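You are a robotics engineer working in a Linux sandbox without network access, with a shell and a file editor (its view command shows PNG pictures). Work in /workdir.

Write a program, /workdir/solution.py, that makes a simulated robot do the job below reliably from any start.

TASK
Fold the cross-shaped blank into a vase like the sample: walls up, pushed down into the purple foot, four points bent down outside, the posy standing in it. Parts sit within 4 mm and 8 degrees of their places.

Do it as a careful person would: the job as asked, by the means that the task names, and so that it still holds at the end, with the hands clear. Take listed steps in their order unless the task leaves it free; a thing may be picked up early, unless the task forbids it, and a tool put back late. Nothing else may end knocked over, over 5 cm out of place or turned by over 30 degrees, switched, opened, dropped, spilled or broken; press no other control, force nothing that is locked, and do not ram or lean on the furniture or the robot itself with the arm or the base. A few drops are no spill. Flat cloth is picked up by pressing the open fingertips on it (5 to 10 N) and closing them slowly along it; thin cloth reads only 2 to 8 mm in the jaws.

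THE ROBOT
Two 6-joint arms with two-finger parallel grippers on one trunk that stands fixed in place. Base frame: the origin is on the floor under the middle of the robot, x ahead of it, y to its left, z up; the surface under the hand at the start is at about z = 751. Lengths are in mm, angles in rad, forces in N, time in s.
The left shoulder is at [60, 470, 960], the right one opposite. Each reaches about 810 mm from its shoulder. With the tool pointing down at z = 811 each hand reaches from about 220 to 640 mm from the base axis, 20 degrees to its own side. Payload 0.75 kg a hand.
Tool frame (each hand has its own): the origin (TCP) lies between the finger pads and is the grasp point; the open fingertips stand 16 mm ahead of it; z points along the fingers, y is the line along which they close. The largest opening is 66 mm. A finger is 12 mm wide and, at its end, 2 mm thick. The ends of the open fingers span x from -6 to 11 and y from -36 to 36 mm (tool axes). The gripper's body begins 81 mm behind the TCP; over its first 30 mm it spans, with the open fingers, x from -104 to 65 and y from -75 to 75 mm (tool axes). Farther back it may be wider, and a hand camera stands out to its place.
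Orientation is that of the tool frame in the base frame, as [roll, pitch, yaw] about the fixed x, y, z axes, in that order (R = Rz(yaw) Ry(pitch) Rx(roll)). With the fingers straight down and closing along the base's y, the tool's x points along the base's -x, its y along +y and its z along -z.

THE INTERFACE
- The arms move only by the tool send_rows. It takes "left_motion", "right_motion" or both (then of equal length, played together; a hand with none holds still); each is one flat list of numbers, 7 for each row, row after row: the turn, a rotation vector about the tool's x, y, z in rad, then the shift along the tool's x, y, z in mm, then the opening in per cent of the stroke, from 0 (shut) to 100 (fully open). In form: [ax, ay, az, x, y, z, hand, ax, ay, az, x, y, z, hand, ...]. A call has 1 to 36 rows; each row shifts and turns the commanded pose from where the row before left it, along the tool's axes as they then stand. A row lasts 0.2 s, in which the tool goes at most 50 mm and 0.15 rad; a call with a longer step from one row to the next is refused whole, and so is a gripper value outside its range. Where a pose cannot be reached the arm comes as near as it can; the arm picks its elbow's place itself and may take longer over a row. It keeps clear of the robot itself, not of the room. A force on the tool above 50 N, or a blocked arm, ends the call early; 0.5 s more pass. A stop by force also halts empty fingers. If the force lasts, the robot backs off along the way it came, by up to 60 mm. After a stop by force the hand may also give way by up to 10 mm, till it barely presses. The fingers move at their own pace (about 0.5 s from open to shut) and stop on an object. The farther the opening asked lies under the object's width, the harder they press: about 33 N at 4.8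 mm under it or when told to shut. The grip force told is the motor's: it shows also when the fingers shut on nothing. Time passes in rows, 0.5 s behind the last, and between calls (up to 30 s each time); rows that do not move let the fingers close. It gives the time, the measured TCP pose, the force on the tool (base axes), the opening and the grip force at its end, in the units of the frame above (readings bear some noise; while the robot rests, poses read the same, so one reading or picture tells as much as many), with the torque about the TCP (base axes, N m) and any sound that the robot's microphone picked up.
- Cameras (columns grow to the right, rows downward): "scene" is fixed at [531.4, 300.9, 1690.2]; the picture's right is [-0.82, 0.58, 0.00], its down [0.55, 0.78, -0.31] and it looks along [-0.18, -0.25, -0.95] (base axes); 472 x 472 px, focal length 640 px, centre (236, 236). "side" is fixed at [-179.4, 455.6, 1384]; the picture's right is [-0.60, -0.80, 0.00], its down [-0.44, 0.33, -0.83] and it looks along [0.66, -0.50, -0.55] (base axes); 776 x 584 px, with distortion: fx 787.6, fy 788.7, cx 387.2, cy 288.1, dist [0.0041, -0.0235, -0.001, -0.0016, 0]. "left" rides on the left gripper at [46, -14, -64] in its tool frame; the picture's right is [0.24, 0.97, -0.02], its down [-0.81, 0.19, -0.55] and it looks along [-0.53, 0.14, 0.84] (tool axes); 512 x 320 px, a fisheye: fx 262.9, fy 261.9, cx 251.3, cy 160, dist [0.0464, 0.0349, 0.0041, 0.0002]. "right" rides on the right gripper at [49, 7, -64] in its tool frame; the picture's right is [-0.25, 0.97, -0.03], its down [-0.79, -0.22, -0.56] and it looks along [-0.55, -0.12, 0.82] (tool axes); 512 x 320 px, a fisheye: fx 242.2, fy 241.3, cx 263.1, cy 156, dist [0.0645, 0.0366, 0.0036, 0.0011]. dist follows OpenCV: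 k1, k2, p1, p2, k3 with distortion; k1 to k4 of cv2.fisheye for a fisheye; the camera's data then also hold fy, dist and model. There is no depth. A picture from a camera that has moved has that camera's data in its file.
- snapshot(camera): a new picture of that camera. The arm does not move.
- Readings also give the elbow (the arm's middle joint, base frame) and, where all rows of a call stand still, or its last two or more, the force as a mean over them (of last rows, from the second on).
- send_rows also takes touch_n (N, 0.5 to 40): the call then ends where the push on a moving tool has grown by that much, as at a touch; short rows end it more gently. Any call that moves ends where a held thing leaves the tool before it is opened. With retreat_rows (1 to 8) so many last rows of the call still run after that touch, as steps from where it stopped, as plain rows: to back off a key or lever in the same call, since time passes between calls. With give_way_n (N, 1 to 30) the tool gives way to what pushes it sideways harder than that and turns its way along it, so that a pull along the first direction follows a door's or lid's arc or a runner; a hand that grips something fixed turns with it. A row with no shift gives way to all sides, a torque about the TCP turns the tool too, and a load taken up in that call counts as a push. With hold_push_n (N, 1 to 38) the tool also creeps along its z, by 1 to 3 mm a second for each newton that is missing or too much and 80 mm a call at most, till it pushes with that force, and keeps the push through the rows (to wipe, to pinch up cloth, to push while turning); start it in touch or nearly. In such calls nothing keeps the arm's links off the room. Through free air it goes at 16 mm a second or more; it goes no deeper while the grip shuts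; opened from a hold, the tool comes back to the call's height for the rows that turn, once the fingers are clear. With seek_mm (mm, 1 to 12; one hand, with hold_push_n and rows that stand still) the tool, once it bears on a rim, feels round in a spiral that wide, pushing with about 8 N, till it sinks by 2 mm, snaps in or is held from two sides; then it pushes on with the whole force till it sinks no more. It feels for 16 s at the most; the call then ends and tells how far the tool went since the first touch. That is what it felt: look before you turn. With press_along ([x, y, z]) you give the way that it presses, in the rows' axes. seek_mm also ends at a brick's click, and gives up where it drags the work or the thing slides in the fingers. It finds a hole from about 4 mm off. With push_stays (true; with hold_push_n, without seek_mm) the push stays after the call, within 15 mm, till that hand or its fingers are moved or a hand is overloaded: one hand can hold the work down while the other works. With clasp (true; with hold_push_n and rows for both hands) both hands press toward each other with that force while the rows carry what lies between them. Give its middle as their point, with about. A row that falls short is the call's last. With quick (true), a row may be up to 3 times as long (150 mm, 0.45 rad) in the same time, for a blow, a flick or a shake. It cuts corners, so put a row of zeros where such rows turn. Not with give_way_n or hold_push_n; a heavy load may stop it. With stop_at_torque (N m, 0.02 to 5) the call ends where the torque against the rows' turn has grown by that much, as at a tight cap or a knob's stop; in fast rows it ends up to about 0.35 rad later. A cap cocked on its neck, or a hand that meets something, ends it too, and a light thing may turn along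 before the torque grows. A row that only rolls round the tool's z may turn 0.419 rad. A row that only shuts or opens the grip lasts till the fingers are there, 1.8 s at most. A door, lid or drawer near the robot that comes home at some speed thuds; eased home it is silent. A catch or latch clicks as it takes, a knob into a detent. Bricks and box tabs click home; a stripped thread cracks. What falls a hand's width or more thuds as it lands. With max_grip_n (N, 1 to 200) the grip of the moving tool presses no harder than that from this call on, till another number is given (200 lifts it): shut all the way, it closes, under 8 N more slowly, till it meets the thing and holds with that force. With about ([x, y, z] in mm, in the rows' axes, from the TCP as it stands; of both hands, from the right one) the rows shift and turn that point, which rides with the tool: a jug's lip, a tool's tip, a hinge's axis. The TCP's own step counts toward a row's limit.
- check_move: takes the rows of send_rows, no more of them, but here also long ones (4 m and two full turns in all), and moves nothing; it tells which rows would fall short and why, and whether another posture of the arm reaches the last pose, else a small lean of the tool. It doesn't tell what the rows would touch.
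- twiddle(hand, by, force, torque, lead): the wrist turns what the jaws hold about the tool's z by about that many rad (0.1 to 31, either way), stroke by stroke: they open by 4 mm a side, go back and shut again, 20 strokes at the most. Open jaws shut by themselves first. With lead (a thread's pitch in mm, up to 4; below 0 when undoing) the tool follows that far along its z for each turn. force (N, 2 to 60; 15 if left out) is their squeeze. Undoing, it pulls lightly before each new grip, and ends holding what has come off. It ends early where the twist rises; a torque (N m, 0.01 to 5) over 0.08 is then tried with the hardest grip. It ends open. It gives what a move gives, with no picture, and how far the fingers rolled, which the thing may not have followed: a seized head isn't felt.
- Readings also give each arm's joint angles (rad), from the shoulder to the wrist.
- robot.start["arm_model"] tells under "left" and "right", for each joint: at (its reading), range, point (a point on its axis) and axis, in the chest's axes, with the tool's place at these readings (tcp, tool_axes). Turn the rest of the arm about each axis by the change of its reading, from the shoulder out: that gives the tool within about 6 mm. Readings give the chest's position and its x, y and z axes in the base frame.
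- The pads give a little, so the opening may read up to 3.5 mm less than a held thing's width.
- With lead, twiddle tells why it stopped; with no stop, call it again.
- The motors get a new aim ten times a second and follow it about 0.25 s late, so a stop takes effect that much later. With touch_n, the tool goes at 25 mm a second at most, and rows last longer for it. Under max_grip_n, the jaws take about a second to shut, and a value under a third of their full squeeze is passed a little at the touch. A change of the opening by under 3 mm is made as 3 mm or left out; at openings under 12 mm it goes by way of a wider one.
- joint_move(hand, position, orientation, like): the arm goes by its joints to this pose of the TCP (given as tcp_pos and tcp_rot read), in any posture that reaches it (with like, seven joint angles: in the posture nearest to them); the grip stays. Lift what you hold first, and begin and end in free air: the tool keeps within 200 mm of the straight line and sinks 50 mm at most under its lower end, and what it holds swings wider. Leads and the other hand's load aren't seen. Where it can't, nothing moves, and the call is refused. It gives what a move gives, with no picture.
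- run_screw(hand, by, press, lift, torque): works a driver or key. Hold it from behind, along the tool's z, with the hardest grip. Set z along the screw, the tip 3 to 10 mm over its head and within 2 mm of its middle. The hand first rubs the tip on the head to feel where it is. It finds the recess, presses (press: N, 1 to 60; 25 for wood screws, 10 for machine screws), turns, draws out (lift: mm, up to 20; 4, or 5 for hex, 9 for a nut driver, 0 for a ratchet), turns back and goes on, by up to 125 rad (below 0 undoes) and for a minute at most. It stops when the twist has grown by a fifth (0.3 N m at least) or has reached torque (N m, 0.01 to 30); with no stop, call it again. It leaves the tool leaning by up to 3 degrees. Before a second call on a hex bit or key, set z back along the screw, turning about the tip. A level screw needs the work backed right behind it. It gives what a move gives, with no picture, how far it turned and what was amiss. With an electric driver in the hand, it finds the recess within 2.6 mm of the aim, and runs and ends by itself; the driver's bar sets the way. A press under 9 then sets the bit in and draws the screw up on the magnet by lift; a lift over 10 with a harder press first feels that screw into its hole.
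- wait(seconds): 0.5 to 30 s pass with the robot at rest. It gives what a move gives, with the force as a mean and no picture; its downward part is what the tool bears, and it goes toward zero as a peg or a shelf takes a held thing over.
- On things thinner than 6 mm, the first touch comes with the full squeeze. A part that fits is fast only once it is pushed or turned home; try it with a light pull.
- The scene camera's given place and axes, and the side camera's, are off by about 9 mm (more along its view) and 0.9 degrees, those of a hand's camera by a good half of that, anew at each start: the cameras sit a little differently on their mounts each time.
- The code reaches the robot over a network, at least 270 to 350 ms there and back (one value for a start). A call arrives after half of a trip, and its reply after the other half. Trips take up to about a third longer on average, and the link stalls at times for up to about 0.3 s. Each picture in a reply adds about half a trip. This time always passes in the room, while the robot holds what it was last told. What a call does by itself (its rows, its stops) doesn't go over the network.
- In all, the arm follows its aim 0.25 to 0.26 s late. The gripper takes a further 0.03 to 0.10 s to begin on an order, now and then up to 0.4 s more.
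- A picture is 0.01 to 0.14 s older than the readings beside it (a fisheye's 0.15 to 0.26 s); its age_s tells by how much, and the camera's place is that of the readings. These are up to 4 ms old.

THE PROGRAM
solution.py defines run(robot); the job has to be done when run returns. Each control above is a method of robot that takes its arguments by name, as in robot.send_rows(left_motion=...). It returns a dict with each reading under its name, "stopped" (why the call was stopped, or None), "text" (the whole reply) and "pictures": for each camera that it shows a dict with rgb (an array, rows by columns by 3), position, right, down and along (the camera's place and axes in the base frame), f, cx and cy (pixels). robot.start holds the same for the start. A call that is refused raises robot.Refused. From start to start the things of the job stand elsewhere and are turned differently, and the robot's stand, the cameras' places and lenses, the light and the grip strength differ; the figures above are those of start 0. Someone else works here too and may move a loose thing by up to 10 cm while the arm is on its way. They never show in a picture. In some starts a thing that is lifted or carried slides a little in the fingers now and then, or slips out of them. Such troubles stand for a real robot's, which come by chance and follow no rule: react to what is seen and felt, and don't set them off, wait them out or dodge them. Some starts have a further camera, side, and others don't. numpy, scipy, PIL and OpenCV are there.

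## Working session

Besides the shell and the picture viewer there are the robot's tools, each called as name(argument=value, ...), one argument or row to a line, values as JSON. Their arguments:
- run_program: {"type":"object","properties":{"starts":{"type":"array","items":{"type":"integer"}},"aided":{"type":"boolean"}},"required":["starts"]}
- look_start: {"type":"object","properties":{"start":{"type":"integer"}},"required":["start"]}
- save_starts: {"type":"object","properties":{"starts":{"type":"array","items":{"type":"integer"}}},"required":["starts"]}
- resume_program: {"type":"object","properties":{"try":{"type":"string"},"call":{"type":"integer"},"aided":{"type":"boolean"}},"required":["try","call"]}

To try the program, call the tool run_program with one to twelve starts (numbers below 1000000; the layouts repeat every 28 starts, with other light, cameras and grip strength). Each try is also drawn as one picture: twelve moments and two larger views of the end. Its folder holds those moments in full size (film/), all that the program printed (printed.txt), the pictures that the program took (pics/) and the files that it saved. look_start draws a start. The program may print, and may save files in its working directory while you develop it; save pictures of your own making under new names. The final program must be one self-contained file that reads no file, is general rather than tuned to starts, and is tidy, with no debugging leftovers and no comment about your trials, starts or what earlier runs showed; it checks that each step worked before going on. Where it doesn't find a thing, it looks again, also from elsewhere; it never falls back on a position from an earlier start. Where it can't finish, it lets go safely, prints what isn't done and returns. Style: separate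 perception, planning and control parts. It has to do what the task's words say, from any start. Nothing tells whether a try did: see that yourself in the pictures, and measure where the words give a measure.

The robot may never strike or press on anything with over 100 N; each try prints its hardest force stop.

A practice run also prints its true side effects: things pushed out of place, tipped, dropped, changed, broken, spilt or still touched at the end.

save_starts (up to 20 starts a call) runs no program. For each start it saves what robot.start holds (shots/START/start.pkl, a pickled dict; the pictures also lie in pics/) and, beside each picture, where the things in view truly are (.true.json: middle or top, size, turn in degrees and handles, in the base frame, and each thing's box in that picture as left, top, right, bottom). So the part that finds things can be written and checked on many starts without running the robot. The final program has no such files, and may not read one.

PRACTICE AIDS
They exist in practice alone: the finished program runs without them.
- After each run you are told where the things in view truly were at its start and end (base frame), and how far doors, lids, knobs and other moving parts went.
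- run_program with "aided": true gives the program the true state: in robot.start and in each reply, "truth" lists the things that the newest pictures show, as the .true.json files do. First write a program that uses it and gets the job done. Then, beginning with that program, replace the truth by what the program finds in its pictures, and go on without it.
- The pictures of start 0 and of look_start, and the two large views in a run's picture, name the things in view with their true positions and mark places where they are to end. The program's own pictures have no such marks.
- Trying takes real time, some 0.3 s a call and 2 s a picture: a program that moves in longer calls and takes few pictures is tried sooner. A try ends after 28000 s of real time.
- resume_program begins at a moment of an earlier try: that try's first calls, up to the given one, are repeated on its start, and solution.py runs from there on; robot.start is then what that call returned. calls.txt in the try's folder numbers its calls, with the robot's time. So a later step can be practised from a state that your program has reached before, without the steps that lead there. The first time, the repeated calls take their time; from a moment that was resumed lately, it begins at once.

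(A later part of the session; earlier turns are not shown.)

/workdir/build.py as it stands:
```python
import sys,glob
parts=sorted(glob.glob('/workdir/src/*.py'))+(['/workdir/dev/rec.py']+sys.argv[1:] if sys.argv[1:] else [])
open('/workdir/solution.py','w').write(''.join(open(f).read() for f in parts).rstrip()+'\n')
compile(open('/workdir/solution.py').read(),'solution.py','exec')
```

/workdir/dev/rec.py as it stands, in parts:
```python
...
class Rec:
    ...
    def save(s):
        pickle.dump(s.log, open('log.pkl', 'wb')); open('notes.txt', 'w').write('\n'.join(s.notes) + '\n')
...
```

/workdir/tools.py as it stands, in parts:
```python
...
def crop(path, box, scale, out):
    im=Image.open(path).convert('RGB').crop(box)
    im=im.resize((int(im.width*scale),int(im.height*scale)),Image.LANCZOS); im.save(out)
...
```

run_program(
  starts=[420000,448001,476002,504008,532011,560014,588015,616018,644019,672021,700024,728027],
)

```text
start 420000: the program ran to its end; ended at 924 s after 377 calls; force stops 0; side effects: none; picture: runs/045_start420000/film.png
truly, at the start (base frame, mm): purple vase foot middle [425.0, -42.0, 777.0], turned 161.0 degrees; blossom vase blank middle [370.0, 131.0, 790.0], turned 99.0 degrees; paper posy middle [302.0, -39.0, 845.0], turned 68.0 degrees; blossom vase blank right wall middle [360.0, 193.0, 789.0], turned to -0.2 degrees (shut 90.0, open 0.0); blossom vase blank front wall middle [432.0, 141.0, 790.0], turned to -0.1 degrees (shut 90.0, open 0.0); blossom vase blank right point middle [352.0, 241.0, 789.0], turned to -0.0 degrees (shut -122.0, open 0.0); blossom vase blank back wall middle [307.0, 121.0, 790.0], turned to -0.1 degrees (shut 90.0, open 0.0); blossom vase blank front point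 middle [479.0, 149.0, 790.0], turned to -0.0 degrees (shut -122.0, open 0.0); blossom vase blank left wall middle [380.0, 69.0, 790.0], turned to -0.2 degrees (shut 90.0, open 0.0); blossom vase blank back point middle [260.0, 114.0, 789.0], turned to -0.0 degrees (shut -122.0, open 0.0); blossom vase blank left point middle [387.0, 22.0, 789.0], turned to -0.0 degrees (shut -122.0, open 0.0); sample vase middle [379.0, -271.0, 857.0], turned -96.0 degrees; folding board middle [354.0, -21.0, 770.0], turned -96.0 degrees; crumpled green paper ball middle [570.0, 258.0, 764.0], turned -43.0 degrees; cotton swab middle [645.0, 116.0, 795.0], turned -77.0 degrees; cotton swab middle [646.0, 121.0, 791.0], turned -102.0 degrees
truly, at the end (base frame, mm): purple vase foot middle [414.0, -88.0, 777.0], turned 177.0 degrees; blossom vase blank middle [414.0, -88.0, 764.0], turned -3.0 degrees; paper posy middle [421.0, -87.0, 850.0], turned 95.0 degrees; sample vase middle [379.0, -271.0, 857.0], turned -96.0 degrees; wooden plaque middle [446.0, -521.0, 753.0], turned -55.0 degrees; eraser middle [532.0, -490.0, 756.0], turned -75.0 degrees; wooden plaque middle [429.0, -704.0, 753.0], turned -107.0 degrees; bone folder middle [519.0, -297.0, 754.0], turned 110.0 degrees; blossom vase blank front point middle [412.0, -127.0, 835.0], turned to -107.4 degrees (shut -122.0, open 0.0)
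truly, parts that move: blossom vase blank right wall turns from 90 (shut) to 0 (open) degrees: -0.2 at the start, -0.2 to 107.9 on the way, 88.8 at the end; blossom vase blank front wall turns from 90 (shut) to 0 (open) degrees: -0.1 at the start, -1.1 to 105.9 on the way, 88.8 at the end; blossom vase blank right point turns from -122 (shut) to 0 (open) degrees: -0 at the start, -178 to -0 on the way, -107.4 at the end; blossom vase blank back wall turns from 90 (shut) to 0 (open) degrees: -0.1 at the start, -0.9 to 107.7 on the way, 88.5 at the end; blossom vase blank front point turns from -122 (shut) to 0 (open) degrees: -0 at the start, -178 to -0 on the way, -107.4 at the end; blossom vase blank left wall turns from 90 (shut) to 0 (open) degrees: -0.2 at the start, -0.7 to 105.9 on the way, 88.4 at the end; blossom vase blank back point turns from -122 (shut) to 0 (open) degrees: -0 at the start, -178 to 2.9 on the way, -107.3 at the end; blossom vase blank left point turns from -122 (shut) to 0 (open) degrees: -0 at the start, -178 to -0 on the way, -107.5 at the end
The vase is finished.

start 448001: the program ran to its end; ended at 987 s after 397 calls; force stops 0; side effects: none; picture: runs/045_start448001/film.png
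truly, at the start (base frame, mm): purple vase foot middle [478.0, -87.0, 766.0], turned -172.0 degrees; blossom vase blank middle [351.0, 160.0, 779.0], turned -86.0 degrees; paper posy middle [330.0, -130.0, 834.0], turned -37.0 degrees; blossom vase blank front wall middle [288.0, 156.0, 779.0], turned to -0.1 degrees (shut 90.0, open 0.0); blossom vase blank front point middle [240.0, 152.0, 779.0], turned to -0.0 degrees (shut -122.0, open 0.0); blossom vase blank right wall middle [356.0, 98.0, 779.0], turned to -0.2 degrees (shut 90.0, open 0.0); sample vase middle [429.0, -229.0, 846.0], turned -87.0 degrees; blossom vase blank right point middle [359.0, 50.0, 779.0], turned to -0.0 degrees (shut -122.0, open 0.0); blossom vase blank left wall middle [347.0, 223.0, 779.0], turned to -0.2 degrees (shut 90.0, open 0.0); blossom vase blank back wall middle [414.0, 165.0, 779.0], turned to -0.1 degrees (shut 90.0, open 0.0); blossom vase blank left point middle [343.0, 271.0, 779.0], turned to -0.0 degrees (shut -122.0, open 0.0); folding board middle [364.0, 12.0, 759.0], turned -87.0 degrees; blossom vase blank back point middle [462.0, 169.0, 779.0], turned to -0.0 degrees (shut -122.0, open 0.0); crumpled green paper ball middle [548.0, 215.0, 753.0], turned -39.0 degrees
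truly, at the end (base frame, mm): purple vase foot middle [301.0, 2.0, 767.0], turned 173.0 degrees; paper posy middle [300.0, -4.0, 840.0], turned -6.0 degrees; sample vase middle [429.0, -229.0, 846.0], turned -87.0 degrees; wooden plaque middle [522.0, -633.0, 742.0], turned -37.0 degrees; wooden plaque middle [570.0, -490.0, 742.0], turned -72.0 degrees
truly, parts that move: blossom vase blank front wall turns from 90 (shut) to 0 (open) degrees: -0.1 at the start, -0.3 to 104.6 on the way, 87.3 at the end; blossom vase blank front point turns from -122 (shut) to 0 (open) degrees: -0 at the start, -178 to -0 on the way, -107.4 at the end; blossom vase blank right wall turns from 90 (shut) to 0 (open) degrees: -0.2 at the start, -0.7 to 103.1 on the way, 87.9 at the end; blossom vase blank right point turns from -122 (shut) to 0 (open) degrees: -0 at the start, -178 to -0 on the way, -107.5 at the end; blossom vase blank left wall turns from 90 (shut) to 0 (open) degrees: -0.2 at the start, -0.7 to 107.9 on the way, 89.4 at the end; blossom vase blank back wall turns from 90 (shut) to 0 (open) degrees: -0.1 at the start, -0.2 to 105.2 on the way, 90 at the end; blossom vase blank left point turns from -122 (shut) to 0 (open) degrees: -0 at the start, -178 to -0 on the way, -107.5 at the end; blossom vase blank back point turns from -122 (shut) to 0 (open) degrees: -0 at the start, -178 to -0 on the way, -107.4 at the end
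The vase is finished.

start 476002: the program ran to its end; ended at 1325 s after 562 calls; force stops 0; side effects: none; picture: runs/045_start476002/film.png
truly, at the start (base frame, mm): purple vase foot middle [499.0, -54.0, 786.0], turned 78.0 degrees; blossom vase blank middle [534.0, 181.0, 798.0], turned 67.0 degrees; paper posy middle [487.0, -196.0, 854.0], turned 1.0 degrees; green origami paper middle [702.0, 713.0, 760.0], its own corners [[628.0, 789.0, 763.0], [626.0, 639.0, 760.0], [776.0, 637.0, 763.0], [778.0, 787.0, 760.0]], 100% lying open; red origami paper middle [713.0, 508.0, 760.0], its own corners [[628.0, 571.0, 760.0], [650.0, 423.0, 763.0], [798.0, 445.0, 760.0], [776.0, 593.0, 763.0]], 100% lying open
truly, at the end (base frame, mm): purple vase foot middle [468.0, 279.0, 786.0], turned 102.0 degrees; blossom vase blank middle [468.0, 279.0, 772.0], turned -78.0 degrees; paper posy middle [470.0, 274.0, 859.0], turned 24.0 degrees; blossom vase blank left point middle [460.0, 318.0, 843.0], turned to -107.5 degrees (shut -122.0, open 0.0); blossom vase blank front point middle [429.0, 270.0, 843.0], turned to -107.3 degrees (shut -122.0, open 0.0); blossom vase blank left wall middle [462.0, 306.0, 809.0], turned to 87.8 degrees (shut 90.0, open 0.0); blossom vase blank front wall middle [442.0, 273.0, 809.0], turned to 87.8 degrees (shut 90.0, open 0.0); blossom vase blank back point middle [506.0, 287.0, 843.0], turned to -107.4 degrees (shut -122.0, open 0.0); blossom vase blank right point middle [477.0, 242.0, 843.0], turned to -107.4 degrees (shut -122.0, open 0.0); blossom vase blank back wall middle [494.0, 285.0, 809.0], turned to 89.4 degrees (shut 90.0, open 0.0); blossom vase blank right wall middle [474.0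, 253.0, 809.0], turned to 89.4 degrees (shut 90.0, open 0.0)
truly, parts that move: blossom vase blank back point turns from -122 (shut) to 0 (open) degrees: -0 at the start, -178 to -0 on the way, -107.4 at the end; blossom vase blank back wall turns from 90 (shut) to 0 (open) degrees: -0.1 at the start, -0.1 to 102.4 on the way, 89.4 at the end; blossom vase blank right point turns from -122 (shut) to 0 (open) degrees: -0 at the start, -178 to -0 on the way, -107.4 at the end; blossom vase blank right wall turns from 90 (shut) to 0 (open) degrees: -0.2 at the start, -0.2 to 98.5 on the way, 89.4 at the end; blossom vase blank left wall turns from 90 (shut) to 0 (open) degrees: -0.1 at the start, -1.8 to 101.4 on the way, 87.8 at the end; blossom vase blank left point turns from -122 (shut) to 0 (open) degrees: -0 at the start, -178 to -0 on the way, -107.5 at the end; blossom vase blank front wall turns from 90 (shut) to 0 (open) degrees: -0.1 at the start, -0.4 to 98.3 on the way, 87.8 at the end; blossom vase blank front point turns from -122 (shut) to 0 (open) degrees: -0 at the start, -178 to -0 on the way, -107.3 at the end
Setback: the left arm stopped (out of reach).
The vase is finished.

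start 504008: the program ran to its end; ended at 1003 s after 401 calls; force stops 0; side effects: none; picture: runs/045_start504008/film.png
truly, at the start (base frame, mm): purple vase foot middle [480.0, -32.0, 774.0], turned 43.0 degrees; blossom vase blank middle [408.0, 168.0, 786.0], turned -82.0 degrees; paper posy middle [344.0, -146.0, 841.0], turned -139.0 degrees; blossom vase blank front point middle [298.0, 153.0, 786.0], turned to -0.0 degrees (shut -122.0, open 0.0); blossom vase blank front wall middle [345.0, 160.0, 786.0], turned to -0.1 degrees (shut 90.0, open 0.0); blossom vase blank left wall middle [399.0, 231.0, 786.0], turned to -0.2 degrees (shut 90.0, open 0.0); blossom vase blank right wall middle [416.0, 106.0, 786.0], turned to -0.2 degrees (shut 90.0, open 0.0); sample vase middle [426.0, -232.0, 853.0], turned -94.0 degrees; blossom vase blank left point middle [392.0, 278.0, 785.0], turned to -0.0 degrees (shut -122.0, open 0.0); blossom vase blank right point middle [423.0, 58.0, 785.0], turned to -0.0 degrees (shut -122.0, open 0.0); blossom vase blank back wall middle [470.0, 177.0, 786.0], turned to -0.1 degrees (shut 90.0, open 0.0); blossom vase blank back point middle [518.0, 184.0, 786.0], turned to -0.0 degrees (shut -122.0, open 0.0); folding board middle [392.0, 16.0, 766.0], turned -94.0 degrees; crumpled green paper ball middle [585.0, 257.0, 761.0], turned -106.0 degrees; bone folder middle [524.0, -373.0, 750.0], turned -33.0 degrees; yellow paper flower middle [706.0, 127.0, 797.0], turned -136.0 degrees
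truly, at the end (base frame, mm): purple vase foot middle [380.0, 45.0, 774.0], turned 60.0 degrees; blossom vase blank middle [380.0, 45.0, 760.0], turned 150.0 degrees; paper posy middle [376.0, 50.0, 846.0], turned -124.0 degrees; wooden plaque middle [487.0, -497.0, 749.0], turned -69.0 degrees; sample vase middle [426.0, -232.0, 853.0], turned -94.0 degrees; wooden plaque middle [468.0, -630.0, 749.0], turned -100.0 degrees; bone folder middle [524.0, -373.0, 750.0], turned -33.0 degrees
truly, parts that move: blossom vase blank front point turns from -122 (shut) to 0 (open) degrees: -0 at the start, -178 to -0 on the way, -107.4 at the end; blossom vase blank front wall turns from 90 (shut) to 0 (open) degrees: -0.1 at the start, -0.5 to 101.3 on the way, 88.5 at the end; blossom vase blank left wall turns from 90 (shut) to 0 (open) degrees: -0.2 at the start, -1.3 to 107 on the way, 88.7 at the end; blossom vase blank right wall turns from 90 (shut) to 0 (open) degrees: -0.2 at the start, -0.7 to 103.6 on the way, 88.6 at the end; blossom vase blank left point turns from -122 (shut) to 0 (open) degrees: -0 at the start, -178 to -0 on the way, -107.5 at the end; blossom vase blank right point turns from -122 (shut) to 0 (open) degrees: -0 at the start, -178 to -0 on the way, -107.5 at the end; blossom vase blank back wall turns from 90 (shut) to 0 (open) degrees: -0.1 at the start, -0.3 to 103.2 on the way, 88.8 at the end; blossom vase blank back point turns from -122 (shut) to 0 (open) degrees: -0 at the start, -178 to -0 on the way, -107.3 at the end
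The vase is finished.

start 532011: the program ran to its end; ended at 822 s after 305 calls; force stops 0; side effects: none; picture: runs/045_start532011/film.png
truly, at the start (base frame, mm): purple vase foot middle [320.0, -106.0, 767.0], turned 174.0 degrees; blossom vase blank middle [373.0, 82.0, 779.0], turned 68.0 degrees; paper posy middle [466.0, -74.0, 835.0], turned 123.0 degrees; blossom vase blank back wall middle [314.0, 105.0, 779.0], turned to -0.1 degrees (shut 90.0, open 0.0); sample vase middle [437.0, -306.0, 846.0], turned -88.0 degrees; blossom vase blank left wall middle [349.0, 23.0, 779.0], turned to -0.2 degrees (shut 90.0, open 0.0); blossom vase blank back point middle [270.0, 124.0, 779.0], turned to -0.0 degrees (shut -122.0, open 0.0); blossom vase blank right wall middle [397.0, 140.0, 779.0], turned to -0.1 degrees (shut 90.0, open 0.0); blossom vase blank front wall middle [431.0, 58.0, 779.0], turned to -0.1 degrees (shut 90.0, open 0.0); blossom vase blank left point middle [330.0, -21.0, 779.0], turned to -0.0 degrees (shut -122.0, open 0.0); blossom vase blank right point middle [415.0, 184.0, 779.0], turned to -0.0 degrees (shut -122.0, open 0.0); blossom vase blank front point middle [475.0, 39.0, 779.0], turned to -0.0 degrees (shut -122.0, open 0.0); folding board middle [377.0, -63.0, 760.0], turned -88.0 degrees; bone folder middle [577.0, -342.0, 744.0], turned 146.0 degrees; crumpled green paper ball middle [537.0, 203.0, 753.0], turned -77.0 degrees; cotton swab middle [641.0, 80.0, 780.0], turned -65.0 degrees
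truly, at the end (base frame, mm): purple vase foot middle [317.0, -105.0, 767.0], turned 174.0 degrees; paper posy middle [324.0, -105.0, 840.0], turned 83.0 degrees; sample vase middle [437.0, -306.0, 846.0], turned -88.0 degrees; blossom vase blank front point middle [313.0, -144.0, 824.0], turned to -107.3 degrees (shut -122.0, open 0.0); blossom vase blank front wall middle [314.0, -132.0, 790.0], turned to 88.2 degrees (shut 90.0, open 0.0); blossom vase blank right point middle [356.0, -109.0, 824.0], turned to -107.6 degrees (shut -122.0, open 0.0); blossom vase blank left point middle [279.0, -101.0, 824.0], turned to -107.4 degrees (shut -122.0, open 0.0); wooden plaque middle [575.0, -529.0, 743.0], turned -93.0 degrees
truly, parts that move: blossom vase blank back wall turns from 90 (shut) to 0 (open) degrees: -0.1 at the start, -0.3 to 105.2 on the way, 89.1 at the end; blossom vase blank left wall turns from 90 (shut) to 0 (open) degrees: -0.2 at the start, -0.9 to 104.5 on the way, 88.8 at the end; blossom vase blank back point turns from -122 (shut) to 0 (open) degrees: -0 at the start, -178 to -0 on the way, -107.4 at the end; blossom vase blank right wall turns from 90 (shut) to 0 (open) degrees: -0.1 at the start, -0.5 to 102.5 on the way, 88.5 at the end; blossom vase blank front wall turns from 90 (shut) to 0 (open) degrees: -0.1 at the start, -1.1 to 105.3 on the way, 88.2 at the end; blossom vase blank left point turns from -122 (shut) to 0 (open) degrees: -0 at the start, -178 to -0 on the way, -107.4 at the end; blossom vase blank right point turns from -122 (shut) to 0 (open) degrees: -0 at the start, -178 to -0 on the way, -107.6 at the end; blossom vase blank front point turns from -122 (shut) to 0 (open) degrees: -0 at the start, -178 to -0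 on the way, -107.3 at the end
The vase is finished.

start 560014: the program ran to its end; ended at 935 s after 372 calls; force stops 0; side effects: none; picture: runs/045_start560014/film.png
truly, at the start (base frame, mm): purple vase foot middle [437.0, -58.0, 769.0], turned 11.0 degrees; blossom vase blank middle [361.0, 149.0, 781.0], turned -83.0 degrees; paper posy middle [332.0, -140.0, 836.0], turned -138.0 degrees; blossom vase blank front wall middle [298.0, 142.0, 781.0], turned to -0.1 degrees (shut 90.0, open 0.0); blossom vase blank right wall middle [368.0, 86.0, 781.0], turned to -0.2 degrees (shut 90.0, open 0.0); blossom vase blank front point middle [250.0, 136.0, 781.0], turned to -0.0 degrees (shut -122.0, open 0.0); blossom vase blank right point middle [374.0, 39.0, 780.0], turned to -0.0 degrees (shut -122.0, open 0.0); blossom vase blank left wall middle [353.0, 212.0, 781.0], turned to -0.2 degrees (shut 90.0, open 0.0); blossom vase blank back wall middle [423.0, 156.0, 781.0], turned to -0.1 degrees (shut 90.0, open 0.0); blossom vase blank left point middle [348.0, 259.0, 781.0], turned to -0.0 degrees (shut -122.0, open 0.0); blossom vase blank back point middle [471.0, 162.0, 781.0], turned to -0.0 degrees (shut -122.0, open 0.0); sample vase middle [411.0, -244.0, 848.0], turned -91.0 degrees; folding board middle [362.0, 1.0, 761.0], turned -91.0 degrees; cotton swab middle [617.0, 118.0, 787.0], turned -88.0 degrees; cotton swab middle [619.0, 119.0, 783.0], turned -41.0 degrees; cotton swab middle [619.0, 123.0, 783.0], turned -114.0 degrees
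truly, at the end (base frame, mm): purple vase foot middle [393.0, -58.0, 769.0], turned 6.0 degrees; blossom vase blank middle [392.0, -58.0, 755.0], turned -174.0 degrees; paper posy middle [392.0, -52.0, 841.0], turned -173.0 degrees; sample vase middle [411.0, -244.0, 848.0], turned -91.0 degrees; wooden plaque middle [516.0, -429.0, 744.0], turned -69.0 degrees; wooden plaque middle [483.0, -600.0, 744.0], turned -106.0 degrees; bone folder middle [555.0, -298.0, 745.0], turned 22.0 degrees; red origami paper middle [591.0, 434.0, 743.0], its own corners [[514.0, 507.0, 742.0], [518.0, 357.0, 746.0], [668.0, 361.0, 742.0], [664.0, 511.0, 746.0]], 100% lying open
truly, parts that move: blossom vase blank front wall turns from 90 (shut) to 0 (open) degrees: -0.1 at the start, -0.6 to 105.4 on the way, 89 at the end; blossom vase blank right wall turns from 90 (shut) to 0 (open) degrees: -0.2 at the start, -1.2 to 104.6 on the way, 89.1 at the end; blossom vase blank front point turns from -122 (shut) to 0 (open) degrees: -0 at the start, -178 to -0 on the way, -107.4 at the end; blossom vase blank right point turns from -122 (shut) to 0 (open) degrees: -0 at the start, -178 to -0 on the way, -107.5 at the end; blossom vase blank left wall turns from 90 (shut) to 0 (open) degrees: -0.2 at the start, -0.6 to 105.1 on the way, 88.1 at the end; blossom vase blank back wall turns from 90 (shut) to 0 (open) degrees: -0.1 at the start, -0.7 to 105.9 on the way, 88.2 at the end; blossom vase blank left point turns from -122 (shut) to 0 (open) degrees: -0 at the start, -178 to -0 on the way, -107.5 at the end; blossom vase blank back point turns from -122 (shut) to 0 (open) degrees: -0 at the start, -178 to -0 on the way, -107.4 at the end
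The vase is finished.

start 588015: the program ran to its end; ended at 1020 s after 404 calls; force stops 0; side effects: none; picture: runs/045_start588015/film.png
truly, at the start (base frame, mm): purple vase foot middle [440.0, -58.0, 781.0], turned -92.0 degrees; blossom vase blank middle [419.0, 126.0, 793.0], turned -84.0 degrees; paper posy middle [349.0, -157.0, 848.0], turned -155.0 degrees; blossom vase blank front point middle [309.0, 114.0, 793.0], turned to -0.0 degrees (shut -122.0, open 0.0); blossom vase blank front wall middle [356.0, 119.0, 793.0], turned to -0.1 degrees (shut 90.0, open 0.0); blossom vase blank right wall middle [426.0, 64.0, 793.0], turned to -0.2 degrees (shut 90.0, open 0.0); blossom vase blank right point middle [431.0, 16.0, 793.0], turned to -0.0 degrees (shut -122.0, open 0.0); blossom vase blank left wall middle [412.0, 189.0, 793.0], turned to -0.2 degrees (shut 90.0, open 0.0); folding board middle [401.0, -19.0, 773.0], turned -96.0 degrees; blossom vase blank left point middle [407.0, 237.0, 793.0], turned to -0.0 degrees (shut -122.0, open 0.0); blossom vase blank back wall middle [482.0, 133.0, 793.0], turned to -0.1 degrees (shut 90.0, open 0.0); sample vase middle [429.0, -268.0, 860.0], turned -96.0 degrees; blossom vase blank back point middle [529.0, 138.0, 793.0], turned to -0.0 degrees (shut -122.0, open 0.0)
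truly, at the end (base frame, mm): purple vase foot middle [371.0, -42.0, 781.0], turned -82.0 degrees; blossom vase blank middle [372.0, -42.0, 767.0], turned -172.0 degrees; paper posy middle [370.0, -35.0, 853.0], turned -170.0 degrees; sample vase middle [430.0, -268.0, 860.0], turned -96.0 degrees; wooden plaque middle [583.0, -475.0, 756.0], turned -142.0 degrees
truly, parts that move: blossom vase blank front point turns from -122 (shut) to 0 (open) degrees: -0 at the start, -178 to 0.9 on the way, -107.4 at the end; blossom vase blank front wall turns from 90 (shut) to 0 (open) degrees: -0.1 at the start, -0.9 to 101.9 on the way, 88.9 at the end; blossom vase blank right wall turns from 90 (shut) to 0 (open) degrees: -0.2 at the start, -1.6 to 103.4 on the way, 88.5 at the end; blossom vase blank right point turns from -122 (shut) to 0 (open) degrees: -0 at the start, -178 to -0 on the way, -107.5 at the end; blossom vase blank left wall turns from 90 (shut) to 0 (open) degrees: -0.2 at the start, -1 to 103.7 on the way, 88.8 at the end; blossom vase blank left point turns from -122 (shut) to 0 (open) degrees: -0 at the start, -178 to -0 on the way, -107.4 at the end; blossom vase blank back wall turns from 90 (shut) to 0 (open) degrees: -0.1 at the start, -0.4 to 101 on the way, 88.4 at the end; blossom vase blank back point turns from -122 (shut) to 0 (open) degrees: -0 at the start, -178 to -0 on the way, -107.4 at the end
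The vase is finished.

start 616018: the program ran to its end; ended at 1061 s after 409 calls; force stops 0; side effects: none; picture: runs/045_start616018/film.png
truly, at the start (base frame, mm): purple vase foot middle [441.0, -20.0, 772.0], turned -157.0 degrees; blossom vase blank middle [369.0, 124.0, 784.0], turned 104.0 degrees; paper posy middle [314.0, -185.0, 840.0], turned -111.0 degrees; blossom vase blank back wall middle [308.0, 109.0, 784.0], turned to -0.1 degrees (shut 90.0, open 0.0); blossom vase blank back point middle [262.0, 97.0, 784.0], turned to -0.0 degrees (shut -122.0, open 0.0); blossom vase blank left wall middle [384.0, 62.0, 784.0], turned to -0.2 degrees (shut 90.0, open 0.0); blossom vase blank right wall middle [354.0, 185.0, 784.0], turned to -0.2 degrees (shut 90.0, open 0.0); blossom vase blank front wall middle [431.0, 139.0, 784.0], turned to -0.1 degrees (shut 90.0, open 0.0); blossom vase blank left point middle [396.0, 16.0, 784.0], turned to -0.0 degrees (shut -122.0, open 0.0); blossom vase blank right point middle [343.0, 232.0, 784.0], turned to -0.0 degrees (shut -122.0, open 0.0); blossom vase blank front point middle [477.0, 150.0, 784.0], turned to -0.0 degrees (shut -122.0, open 0.0); folding board middle [358.0, -26.0, 765.0], turned -92.0 degrees; crumpled green paper ball middle [521.0, 175.0, 760.0], turned -126.0 degrees; sample vase middle [400.0, -273.0, 851.0], turned -92.0 degrees; red paper vase middle [688.0, 95.0, 766.0], turned -139.0 degrees; red origami paper middle [569.0, 362.0, 746.0], its own corners [[487.0, 430.0, 746.0], [501.0, 281.0, 749.0], [651.0, 294.0, 746.0], [637.0, 444.0, 749.0]], 100% lying open
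truly, at the end (base frame, mm): purple vase foot middle [394.0, -60.0, 772.0], turned -171.0 degrees; blossom vase blank middle [395.0, -60.0, 758.0], turned 9.0 degrees; paper posy middle [387.0, -63.0, 845.0], turned -80.0 degrees; sample vase middle [400.0, -273.0, 851.0], turned -92.0 degrees; wooden plaque middle [550.0, -518.0, 748.0], turned -82.0 degrees; bone folder middle [557.0, -352.0, 749.0], turned 19.0 degrees
truly, parts that move: blossom vase blank back wall turns from 90 (shut) to 0 (open) degrees: -0.1 at the start, -0.5 to 106.1 on the way, 88.2 at the end; blossom vase blank back point turns from -122 (shut) to 0 (open) degrees: -0 at the start, -178 to -0 on the way, -107.4 at the end; blossom vase blank left wall turns from 90 (shut) to 0 (open) degrees: -0.2 at the start, -0.7 to 102.9 on the way, 87.9 at the end; blossom vase blank right wall turns from 90 (shut) to 0 (open) degrees: -0.2 at the start, -0.2 to 102 on the way, 89.4 at the end; blossom vase blank front wall turns from 90 (shut) to 0 (open) degrees: -0.1 at the start, -0.1 to 105.8 on the way, 89.1 at the end; blossom vase blank left point turns from -122 (shut) to 0 (open) degrees: -0 at the start, -178 to -0 on the way, -107.6 at the end; blossom vase blank right point turns from -122 (shut) to 0 (open) degrees: -0 at the start, -178 to -0 on the way, -107.5 at the end; blossom vase blank front point turns from -122 (shut) to 0 (open) degrees: -0 at the start, -178 to -0 on the way, -107.4 at the end
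Setback: the sample was not found.
The vase is finished.

start 644019: the program ran to its end; ended at 984 s after 409 calls; force stops 0; side effects: none; picture: runs/045_start644019/film.png
truly, at the start (base frame, mm): purple vase foot middle [496.0, -31.0, 771.0], turned -62.0 degrees; blossom vase blank middle [381.0, 140.0, 783.0], turned 87.0 degrees; paper posy middle [348.0, -129.0, 839.0], turned -71.0 degrees; blossom vase blank front wall middle [444.0, 137.0, 783.0], turned to -0.1 degrees (shut 90.0, open 0.0); blossom vase blank left wall middle [377.0, 77.0, 783.0], turned to -0.2 degrees (shut 90.0, open 0.0); blossom vase blank right wall middle [384.0, 203.0, 783.0], turned to -0.2 degrees (shut 90.0, open 0.0); blossom vase blank back wall middle [318.0, 144.0, 783.0], turned to -0.1 degrees (shut 90.0, open 0.0); blossom vase blank front point middle [492.0, 134.0, 783.0], turned to -0.0 degrees (shut -122.0, open 0.0); blossom vase blank left point middle [374.0, 30.0, 783.0], turned to -0.0 degrees (shut -122.0, open 0.0); blossom vase blank right point middle [387.0, 251.0, 783.0], turned to -0.0 degrees (shut -122.0, open 0.0); blossom vase blank back point middle [270.0, 147.0, 783.0], turned to -0.0 degrees (shut -122.0, open 0.0); folding board middle [395.0, -11.0, 764.0], turned -85.0 degrees; crumpled green paper ball middle [544.0, 142.0, 758.0], turned -39.0 degrees; cotton swab middle [657.0, 89.0, 780.0], turned -128.0 degrees; cotton swab middle [659.0, 88.0, 780.0], turned -9.0 degrees; cotton swab middle [660.0, 82.0, 780.0], turned -36.0 degrees
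truly, at the end (base frame, mm): purple vase foot middle [377.0, -56.0, 771.0], turned -76.0 degrees; blossom vase blank middle [377.0, -56.0, 757.0], turned -166.0 degrees; paper posy middle [372.0, -55.0, 844.0], turned -77.0 degrees; sample vase middle [467.0, -251.0, 850.0], turned -85.0 degrees; wooden plaque middle [578.0, -513.0, 747.0], turned -115.0 degrees
truly, parts that move: blossom vase blank front wall turns from 90 (shut) to 0 (open) degrees: -0.1 at the start, -0.7 to 107.2 on the way, 88.2 at the end; blossom vase blank left wall turns from 90 (shut) to 0 (open) degrees: -0.2 at the start, -0.8 to 108 on the way, 89 at the end; blossom vase blank right wall turns from 90 (shut) to 0 (open) degrees: -0.2 at the start, -1.3 to 107 on the way, 88.2 at the end; blossom vase blank back wall turns from 90 (shut) to 0 (open) degrees: -0.1 at the start, -0.1 to 108 on the way, 89 at the end; blossom vase blank front point turns from -122 (shut) to 0 (open) degrees: -0 at the start, -178 to -0 on the way, -107.4 at the end; blossom vase blank left point turns from -122 (shut) to 0 (open) degrees: -0 at the start, -178 to -0 on the way, -107.5 at the end; blossom vase blank right point turns from -122 (shut) to 0 (open) degrees: -0 at the start, -178 to -0 on the way, -107.5 at the end; blossom vase blank back point turns from -122 (shut) to 0 (open) degrees: -0 at the start, -178 to -0 on the way, -107.4 at the end
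The vase is finished.

start 672021: the program ran to its end; ended at 1009 s after 422 calls; force stops 0; side effects: none; picture: runs/045_start672021/film.png
truly, at the start (base frame, mm): purple vase foot middle [480.0, -75.0, 783.0], turned -132.0 degrees; blossom vase blank middle [390.0, 102.0, 795.0], turned -73.0 degrees; paper posy middle [485.0, 32.0, 851.0], turned 112.0 degrees; blossom vase blank left wall middle [372.0, 162.0, 795.0], turned to -0.2 degrees (shut 90.0, open 0.0); blossom vase blank front wall middle [330.0, 84.0, 795.0], turned to -0.1 degrees (shut 90.0, open 0.0); blossom vase blank left point middle [359.0, 208.0, 795.0], turned to -0.0 degrees (shut -122.0, open 0.0); blossom vase blank front point middle [284.0, 70.0, 795.0], turned to -0.0 degrees (shut -122.0, open 0.0); blossom vase blank back wall middle [451.0, 120.0, 795.0], turned to -0.1 degrees (shut 90.0, open 0.0); blossom vase blank right wall middle [409.0, 42.0, 795.0], turned to -0.2 degrees (shut 90.0, open 0.0); blossom vase blank back point middle [497.0, 134.0, 795.0], turned to -0.0 degrees (shut -122.0, open 0.0); blossom vase blank right point middle [422.0, -4.0, 795.0], turned to -0.0 degrees (shut -122.0, open 0.0); sample vase middle [473.0, -289.0, 862.0], turned -86.0 degrees; folding board middle [405.0, -48.0, 776.0], turned -86.0 degrees; crumpled green paper ball middle [529.0, 328.0, 770.0], turned -123.0 degrees; cotton swab middle [711.0, 164.0, 794.0], turned -105.0 degrees; cotton swab middle [712.0, 166.0, 794.0], turned -150.0 degrees
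truly, at the end (base frame, mm): purple vase foot middle [410.0, -80.0, 783.0], turned -118.0 degrees; blossom vase blank middle [409.0, -80.0, 769.0], turned 152.0 degrees; paper posy middle [412.0, -77.0, 856.0], turned 160.0 degrees; sample vase middle [473.0, -289.0, 862.0], turned -86.0 degrees; crumpled green paper ball middle [529.0, 328.0, 770.0], turned -123.0 degrees; red origami paper middle [566.0, 433.0, 757.0], its own corners [[481.0, 496.0, 757.0], [503.0, 348.0, 760.0], [652.0, 370.0, 757.0], [629.0, 519.0, 760.0]], 100% lying open; blossom vase blank back point middle [391.0, -115.0, 840.0], turned to -107.4 degrees (shut -122.0, open 0.0); green origami paper middle [555.0, 638.0, 757.0], its own corners [[480.0, 713.0, 760.0], [479.0, 563.0, 757.0], [629.0, 563.0, 761.0], [630.0, 713.0, 757.0]], 100% lying open
truly, parts that move: blossom vase blank left wall turns from 90 (shut) to 0 (open) degrees: -0.2 at the start, -0.4 to 105.4 on the way, 88.4 at the end; blossom vase blank front wall turns from 90 (shut) to 0 (open) degrees: -0.1 at the start, -1 to 106.6 on the way, 88.5 at the end; blossom vase blank left point turns from -122 (shut) to 0 (open) degrees: -0 at the start, -178 to -0 on the way, -107.4 at the end; blossom vase blank front point turns from -122 (shut) to 0 (open) degrees: -0 at the start, -178 to -0 on the way, -107.4 at the end; blossom vase blank back wall turns from 90 (shut) to 0 (open) degrees: -0.1 at the start, -0.3 to 106.8 on the way, 88.8 at the end; blossom vase blank right wall turns from 90 (shut) to 0 (open) degrees: -0.2 at the start, -0.6 to 103 on the way, 88.9 at the end; blossom vase blank back point turns from -122 (shut) to 0 (open) degrees: -0 at the start, -178 to -0 on the way, -107.4 at the end; blossom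 vase blank right point turns from -122 (shut) to 0 (open) degrees: -0 at the start, -178 to -0 on the way, -107.5 at the end
Setback: the left arm stopped (out of reach).
The vase is finished.

start 700024: the program ran to its end; ended at 987 s after 389 calls; force stops 0; side effects: none; picture: runs/045_start700024/film.png
truly, at the start (base frame, mm): purple vase foot middle [334.0, -35.0, 767.0], turned 145.0 degrees; blossom vase blank middle [333.0, 141.0, 779.0], turned 111.0 degrees; paper posy middle [337.0, -160.0, 834.0], turned -151.0 degrees; blossom vase blank left wall middle [356.0, 82.0, 779.0], turned to -0.2 degrees (shut 90.0, open 0.0); blossom vase blank left point middle [373.0, 37.0, 779.0], turned to -0.0 degrees (shut -122.0, open 0.0); blossom vase blank back wall middle [274.0, 118.0, 779.0], turned to -0.1 degrees (shut 90.0, open 0.0); sample vase middle [438.0, -243.0, 846.0], turned -82.0 degrees; blossom vase blank front wall middle [392.0, 163.0, 779.0], turned to -0.1 degrees (shut 90.0, open 0.0); blossom vase blank right wall middle [311.0, 200.0, 779.0], turned to -0.2 degrees (shut 90.0, open 0.0); blossom vase blank back point middle [230.0, 101.0, 779.0], turned to -0.0 degrees (shut -122.0, open 0.0); blossom vase blank front point middle [437.0, 180.0, 779.0], turned to -0.0 degrees (shut -122.0, open 0.0); folding board middle [352.0, -8.0, 759.0], turned -82.0 degrees; blossom vase blank right point middle [294.0, 245.0, 779.0], turned to -0.0 degrees (shut -122.0, open 0.0); bone folder middle [536.0, -327.0, 744.0], turned 177.0 degrees; cotton swab middle [607.0, 152.0, 780.0], turned -108.0 degrees; cotton swab middle [610.0, 151.0, 780.0], turned 10.0 degrees
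truly, at the end (base frame, mm): purple vase foot middle [375.0, -52.0, 767.0], turned 126.0 degrees; blossom vase blank middle [375.0, -52.0, 753.0], turned -144.0 degrees; paper posy middle [371.0, -47.0, 840.0], turned -143.0 degrees; sample vase middle [439.0, -247.0, 846.0], turned -82.0 degrees; wooden plaque middle [525.0, -446.0, 742.0], turned -79.0 degrees; red origami paper middle [534.0, 426.0, 741.0], its own corners [[449.0, 490.0, 741.0], [470.0, 342.0, 744.0], [619.0, 363.0, 741.0], [598.0, 511.0, 744.0]], 100% lying open; crumpled green paper ball middle [527.0, 317.0, 753.0], turned -108.0 degrees; green origami paper middle [524.0, 631.0, 741.0], its own corners [[451.0, 707.0, 744.0], [448.0, 557.0, 741.0], [598.0, 555.0, 744.0], [600.0, 705.0, 741.0]], 100% lying open; bone folder middle [536.0, -327.0, 744.0], turned 177.0 degrees
truly, parts that move: blossom vase blank left wall turns from 90 (shut) to 0 (open) degrees: -0.2 at the start, -0.5 to 106.8 on the way, 88.6 at the end; blossom vase blank left point turns from -122 (shut) to 0 (open) degrees: -0 at the start, -178 to -0 on the way, -107.5 at the end; blossom vase blank back wall turns from 90 (shut) to 0 (open) degrees: -0.1 at the start, -0.8 to 106 on the way, 88.5 at the end; blossom vase blank front wall turns from 90 (shut) to 0 (open) degrees: -0.1 at the start, -0.2 to 105.6 on the way, 88.8 at the end; blossom vase blank right wall turns from 90 (shut) to 0 (open) degrees: -0.2 at the start, -1 to 108.4 on the way, 88.7 at the end; blossom vase blank back point turns from -122 (shut) to 0 (open) degrees: -0 at the start, -178 to -0 on the way, -107.4 at the end; blossom vase blank front point turns from -122 (shut) to 0 (open) degrees: -0 at the start, -178 to -0 on the way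, -107.4 at the end; blossom vase blank right point turns from -122 (shut) to 0 (open) degrees: -0 at the start, -178 to -0 on the way, -107.5 at the end
Setback: something was moved.
Setback: the right arm stopped (stopped in row 5 (right hand): the held thing left the tool; the commanded pose is now the measured one).
The vase is finished.

start 728027: the program ran to its end; ended at 983 s after 388 calls; force stops 0; side effects: none; picture: runs/045_start728027/film.png
truly, at the start (base frame, mm): purple vase foot middle [320.0, -67.0, 780.0], turned 4.0 degrees; blossom vase blank middle [381.0, 153.0, 792.0], turned 66.0 degrees; paper posy middle [597.0, -27.0, 782.0], turned 69.0 degrees; sample vase middle [406.0, -244.0, 859.0], turned -95.0 degrees; folding board middle [374.0, 5.0, 772.0], turned -95.0 degrees; blossom vase blank left point middle [335.0, 51.0, 792.0], turned to -0.0 degrees (shut -122.0, open 0.0); blossom vase blank back point middle [280.0, 198.0, 792.0], turned to -0.0 degrees (shut -122.0, open 0.0); blossom vase blank back wall middle [323.0, 179.0, 792.0], turned to -0.1 degrees (shut 90.0, open 0.0); blossom vase blank left wall middle [355.0, 95.0, 792.0], turned to -0.2 degrees (shut 90.0, open 0.0); lilac blossom paper middle [618.0, -166.0, 755.0], its own corners [[662.0, -95.0, 754.0], [645.0, -244.0, 754.0], [645.0, -244.0, 754.0], [662.0, -95.0, 754.0]], 51% lying open; blossom vase blank right wall middle [407.0, 210.0, 792.0], turned to -0.1 degrees (shut 90.0, open 0.0); blossom vase blank front wall middle [438.0, 127.0, 792.0], turned to -0.1 degrees (shut 90.0, open 0.0); blossom vase blank right point middle [426.0, 254.0, 792.0], turned to -0.0 degrees (shut -122.0, open 0.0); blossom vase blank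 front point middle [482.0, 107.0, 792.0], turned to -0.0 degrees (shut -122.0, open 0.0); cotton swab middle [670.0, -17.0, 797.0], turned -38.0 degrees; cotton swab middle [667.0, -13.0, 793.0], turned -63.0 degrees
truly, at the end (base frame, mm): purple vase foot middle [331.0, -61.0, 780.0], turned 3.0 degrees; paper posy middle [337.0, -60.0, 853.0], turned 100.0 degrees; wooden plaque middle [458.0, -567.0, 755.0], turned -95.0 degrees; sample vase middle [406.0, -244.0, 859.0], turned -95.0 degrees; bone folder middle [569.0, -472.0, 756.0], turned 9.0 degrees; ink pad lid middle [524.0, -685.0, 769.0], turned to -0.0 degrees (shut 0.0, open 120.0); blossom vase blank front point middle [333.0, -100.0, 837.0], turned to -107.4 degrees (shut -122.0, open 0.0)
truly, parts that move: blossom vase blank left point turns from -122 (shut) to 0 (open) degrees: -0 at the start, -178 to -0 on the way, -107.4 at the end; blossom vase blank back point turns from -122 (shut) to 0 (open) degrees: -0 at the start, -178 to -0 on the way, -107.3 at the end; blossom vase blank back wall turns from 90 (shut) to 0 (open) degrees: -0.1 at the start, -0.1 to 104.2 on the way, 89.5 at the end; blossom vase blank left wall turns from 90 (shut) to 0 (open) degrees: -0.2 at the start, -0.6 to 105.2 on the way, 89.2 at the end; blossom vase blank right wall turns from 90 (shut) to 0 (open) degrees: -0.1 at the start, -1 to 100.7 on the way, 88.1 at the end; blossom vase blank front wall turns from 90 (shut) to 0 (open) degrees: -0.1 at the start, -1 to 101.9 on the way, 87.7 at the end; blossom vase blank right point turns from -122 (shut) to 0 (open) degrees: -0 at the start, -178 to -0 on the way, -107.4 at the end; blossom vase blank front point turns from -122 (shut) to 0 (open) degrees: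 -0 at the start, -178 to -0 on the way, -107.4 at the end
The vase is finished.
```

```bash
cd /workdir && cat v1.py && ls runs/045_start476002 runs/045_start476002/film && head -5 runs/045_start476002/calls.txt | cut -c1-250 && grep -n -i "reach\|left the tool" runs/045_*/calls.txt | cut -c1-330
```

```text
import glob,sys
from PIL import Image
rows=[]
for s in sys.argv[2:]:
    P=sorted(glob.glob(f'runs/{sys.argv[1]}_start{s}/pics/*.png'))
    hand=[p for p in P if 'left' in p or 'right' in p][-2:]
    rows.append([Image.open(p).convert('RGB') for p in hand])
S=Image.new('RGB',(1024,320*len(rows)))
for i,r in enumerate(rows):
    for j,im in enumerate(r): S.paste(im,(512*j,320*i))
S.save('v/end.png')
runs/045_start476002:
calls.txt
film
film.png
pics
printed.txt
solution.py

runs/045_start476002/film:
00_0s.png
01_112s.png
02_275s.png
03_505s.png
04_636s.png
05_792s.png
06_975s.png
07_1026s.png
08_1101s.png
09_1169s.png
10_1241s.png
11_1325s.png
1 3.7 s send_rows
2 7.2 s send_rows
3 7.5 s snapshot
4 8.1 s snapshot
5 9.0 s snapshot
```

View /workdir/runs/045_start700024/film.png

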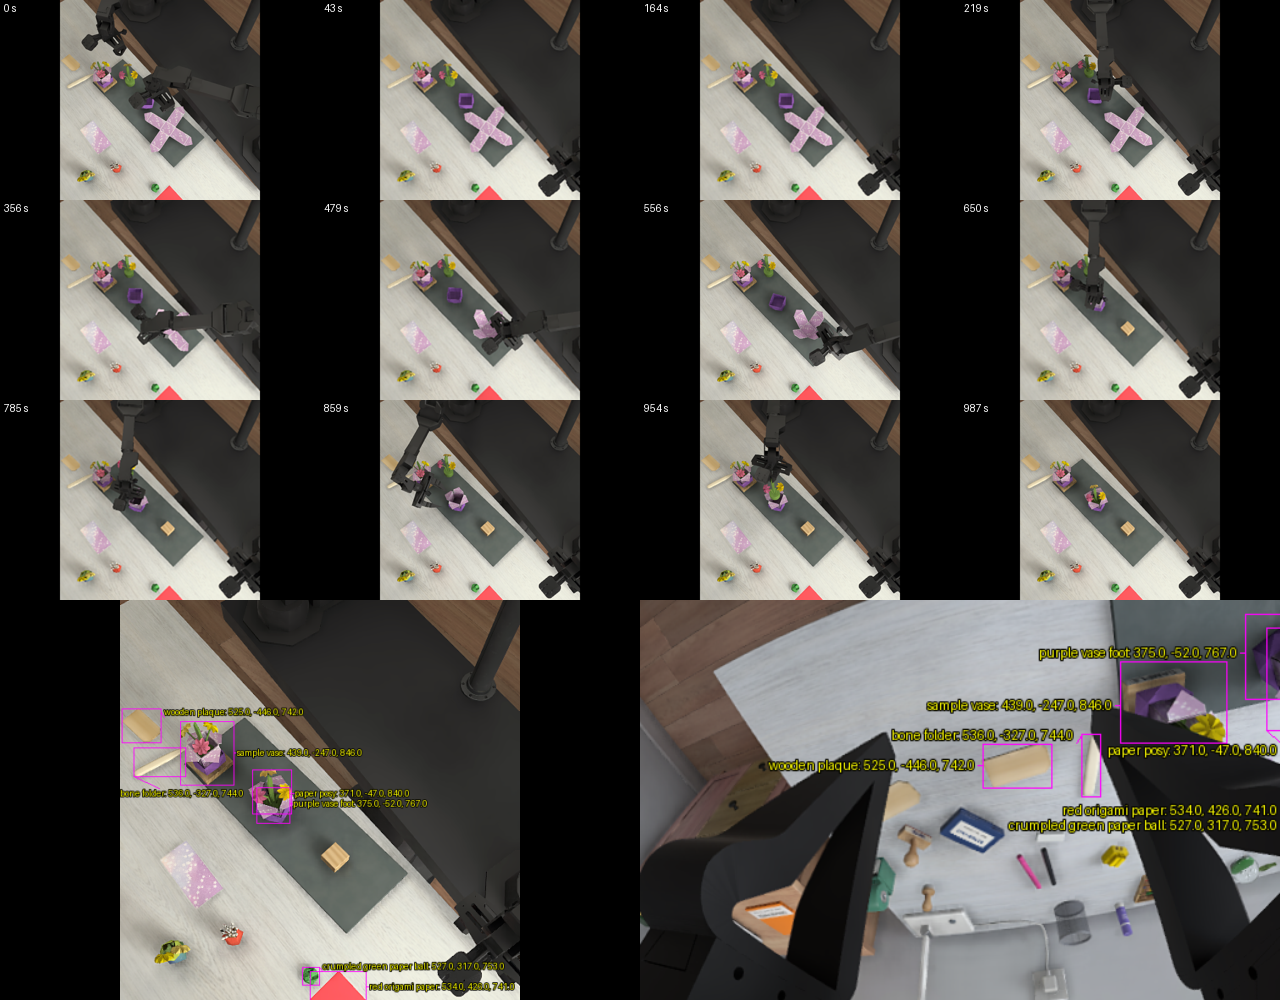

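```bash
cd /workdir && python - <<'EOF'
import glob
from PIL import Image, ImageDraw
runs=sorted(glob.glob('runs/045_*'))
S=Image.new('RGB',(4*380,3*320))
for i,r in enumerate(runs):
    P=[p for p in sorted(glob.glob(r+'/pics/*.png')) if 'left' in p or 'right' in p]
    im=Image.open(P[-1]).convert('RGB').crop((66,0,446,320));ImageDraw.Draw(im).text((4,4),r[14:],fill=(255,255,0))
    S.paste(im,(380*(i%4),320*(i//4)))
S.save('v/end.png')
EOF
grep -v "send_rows$\|snapshot$\|wait$" runs/045_*/calls.txt | cut -c1-250 | head
```

```text
(no output)
```

View /workdir/v/end.png

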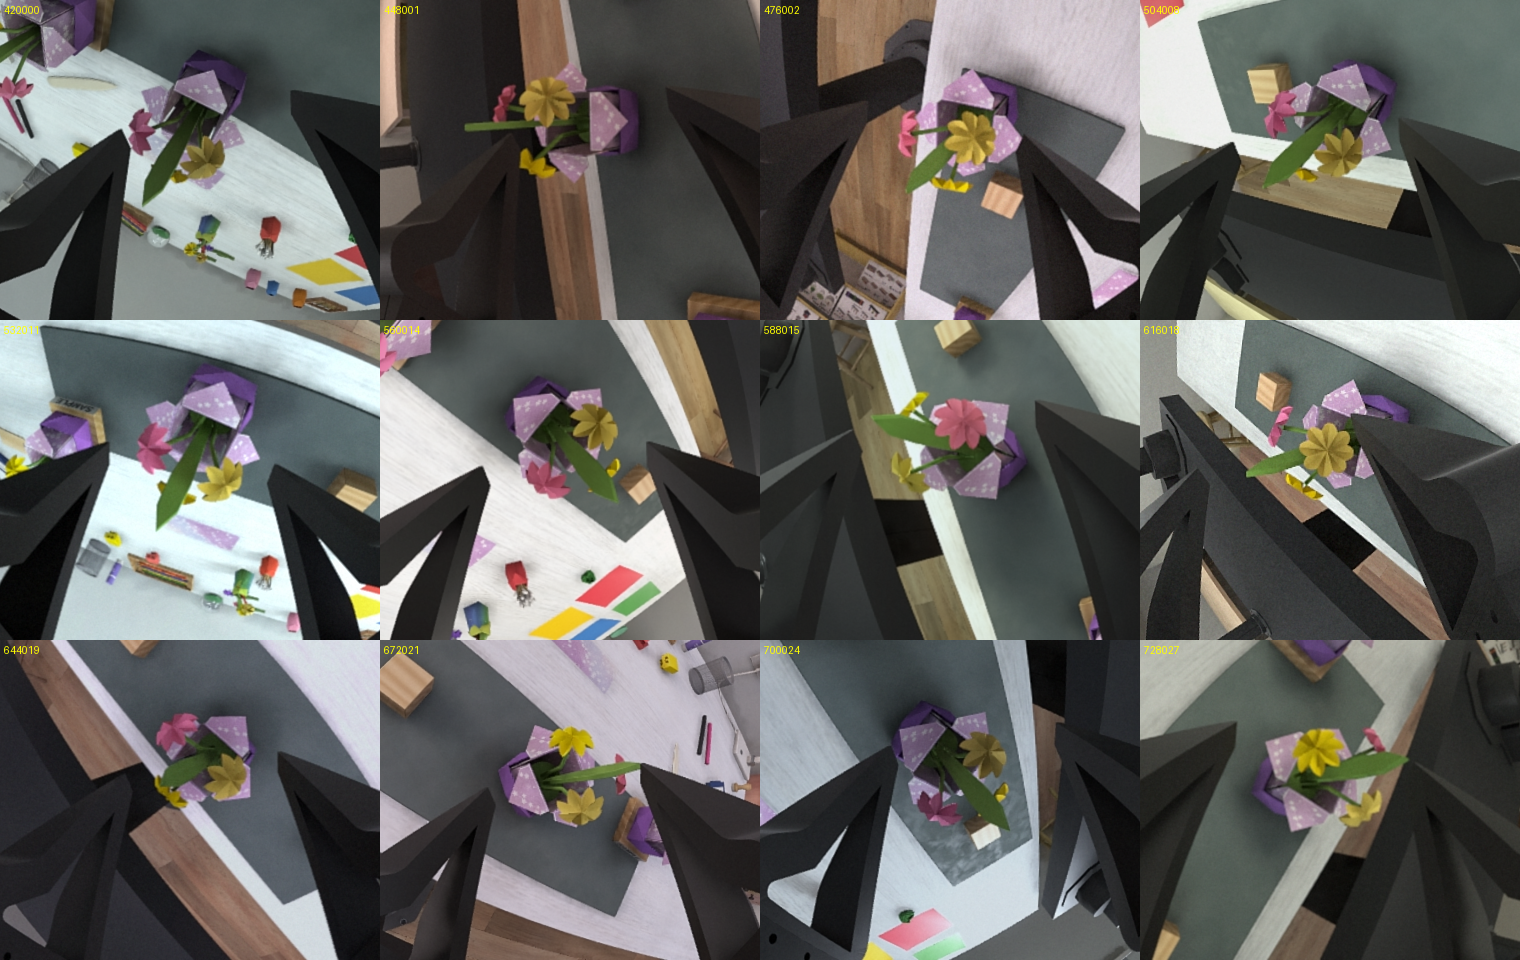

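```bash
cd /workdir && python build.py dev/full.py && grep jm runs/043*/notes.txt | head -6
```

```text
[14] jm [ 0.2  0.2  0.2 -0.7  0.3  0.3] 1.6 None 0.8
[16] jm [-0.2  1.4  0.3  1.8  0.  -1.7] 1.6 None 0.6
[26] jm [ 0.3  0.2  0.2 -0.1  0.2  0.2] 1.5 None 0.2
[28] jm [-0.2  1.4  0.2  0.6  0.1 -0.7] 1.5 None 0.6
[37] jm [ 0.3  0.2  0.1  1.   0.  -0.6] 1.6 None 0.6
[39] jm [-0.   1.4  0.2 -0.2  0.1  0.1] 1.5 None 3.6
```

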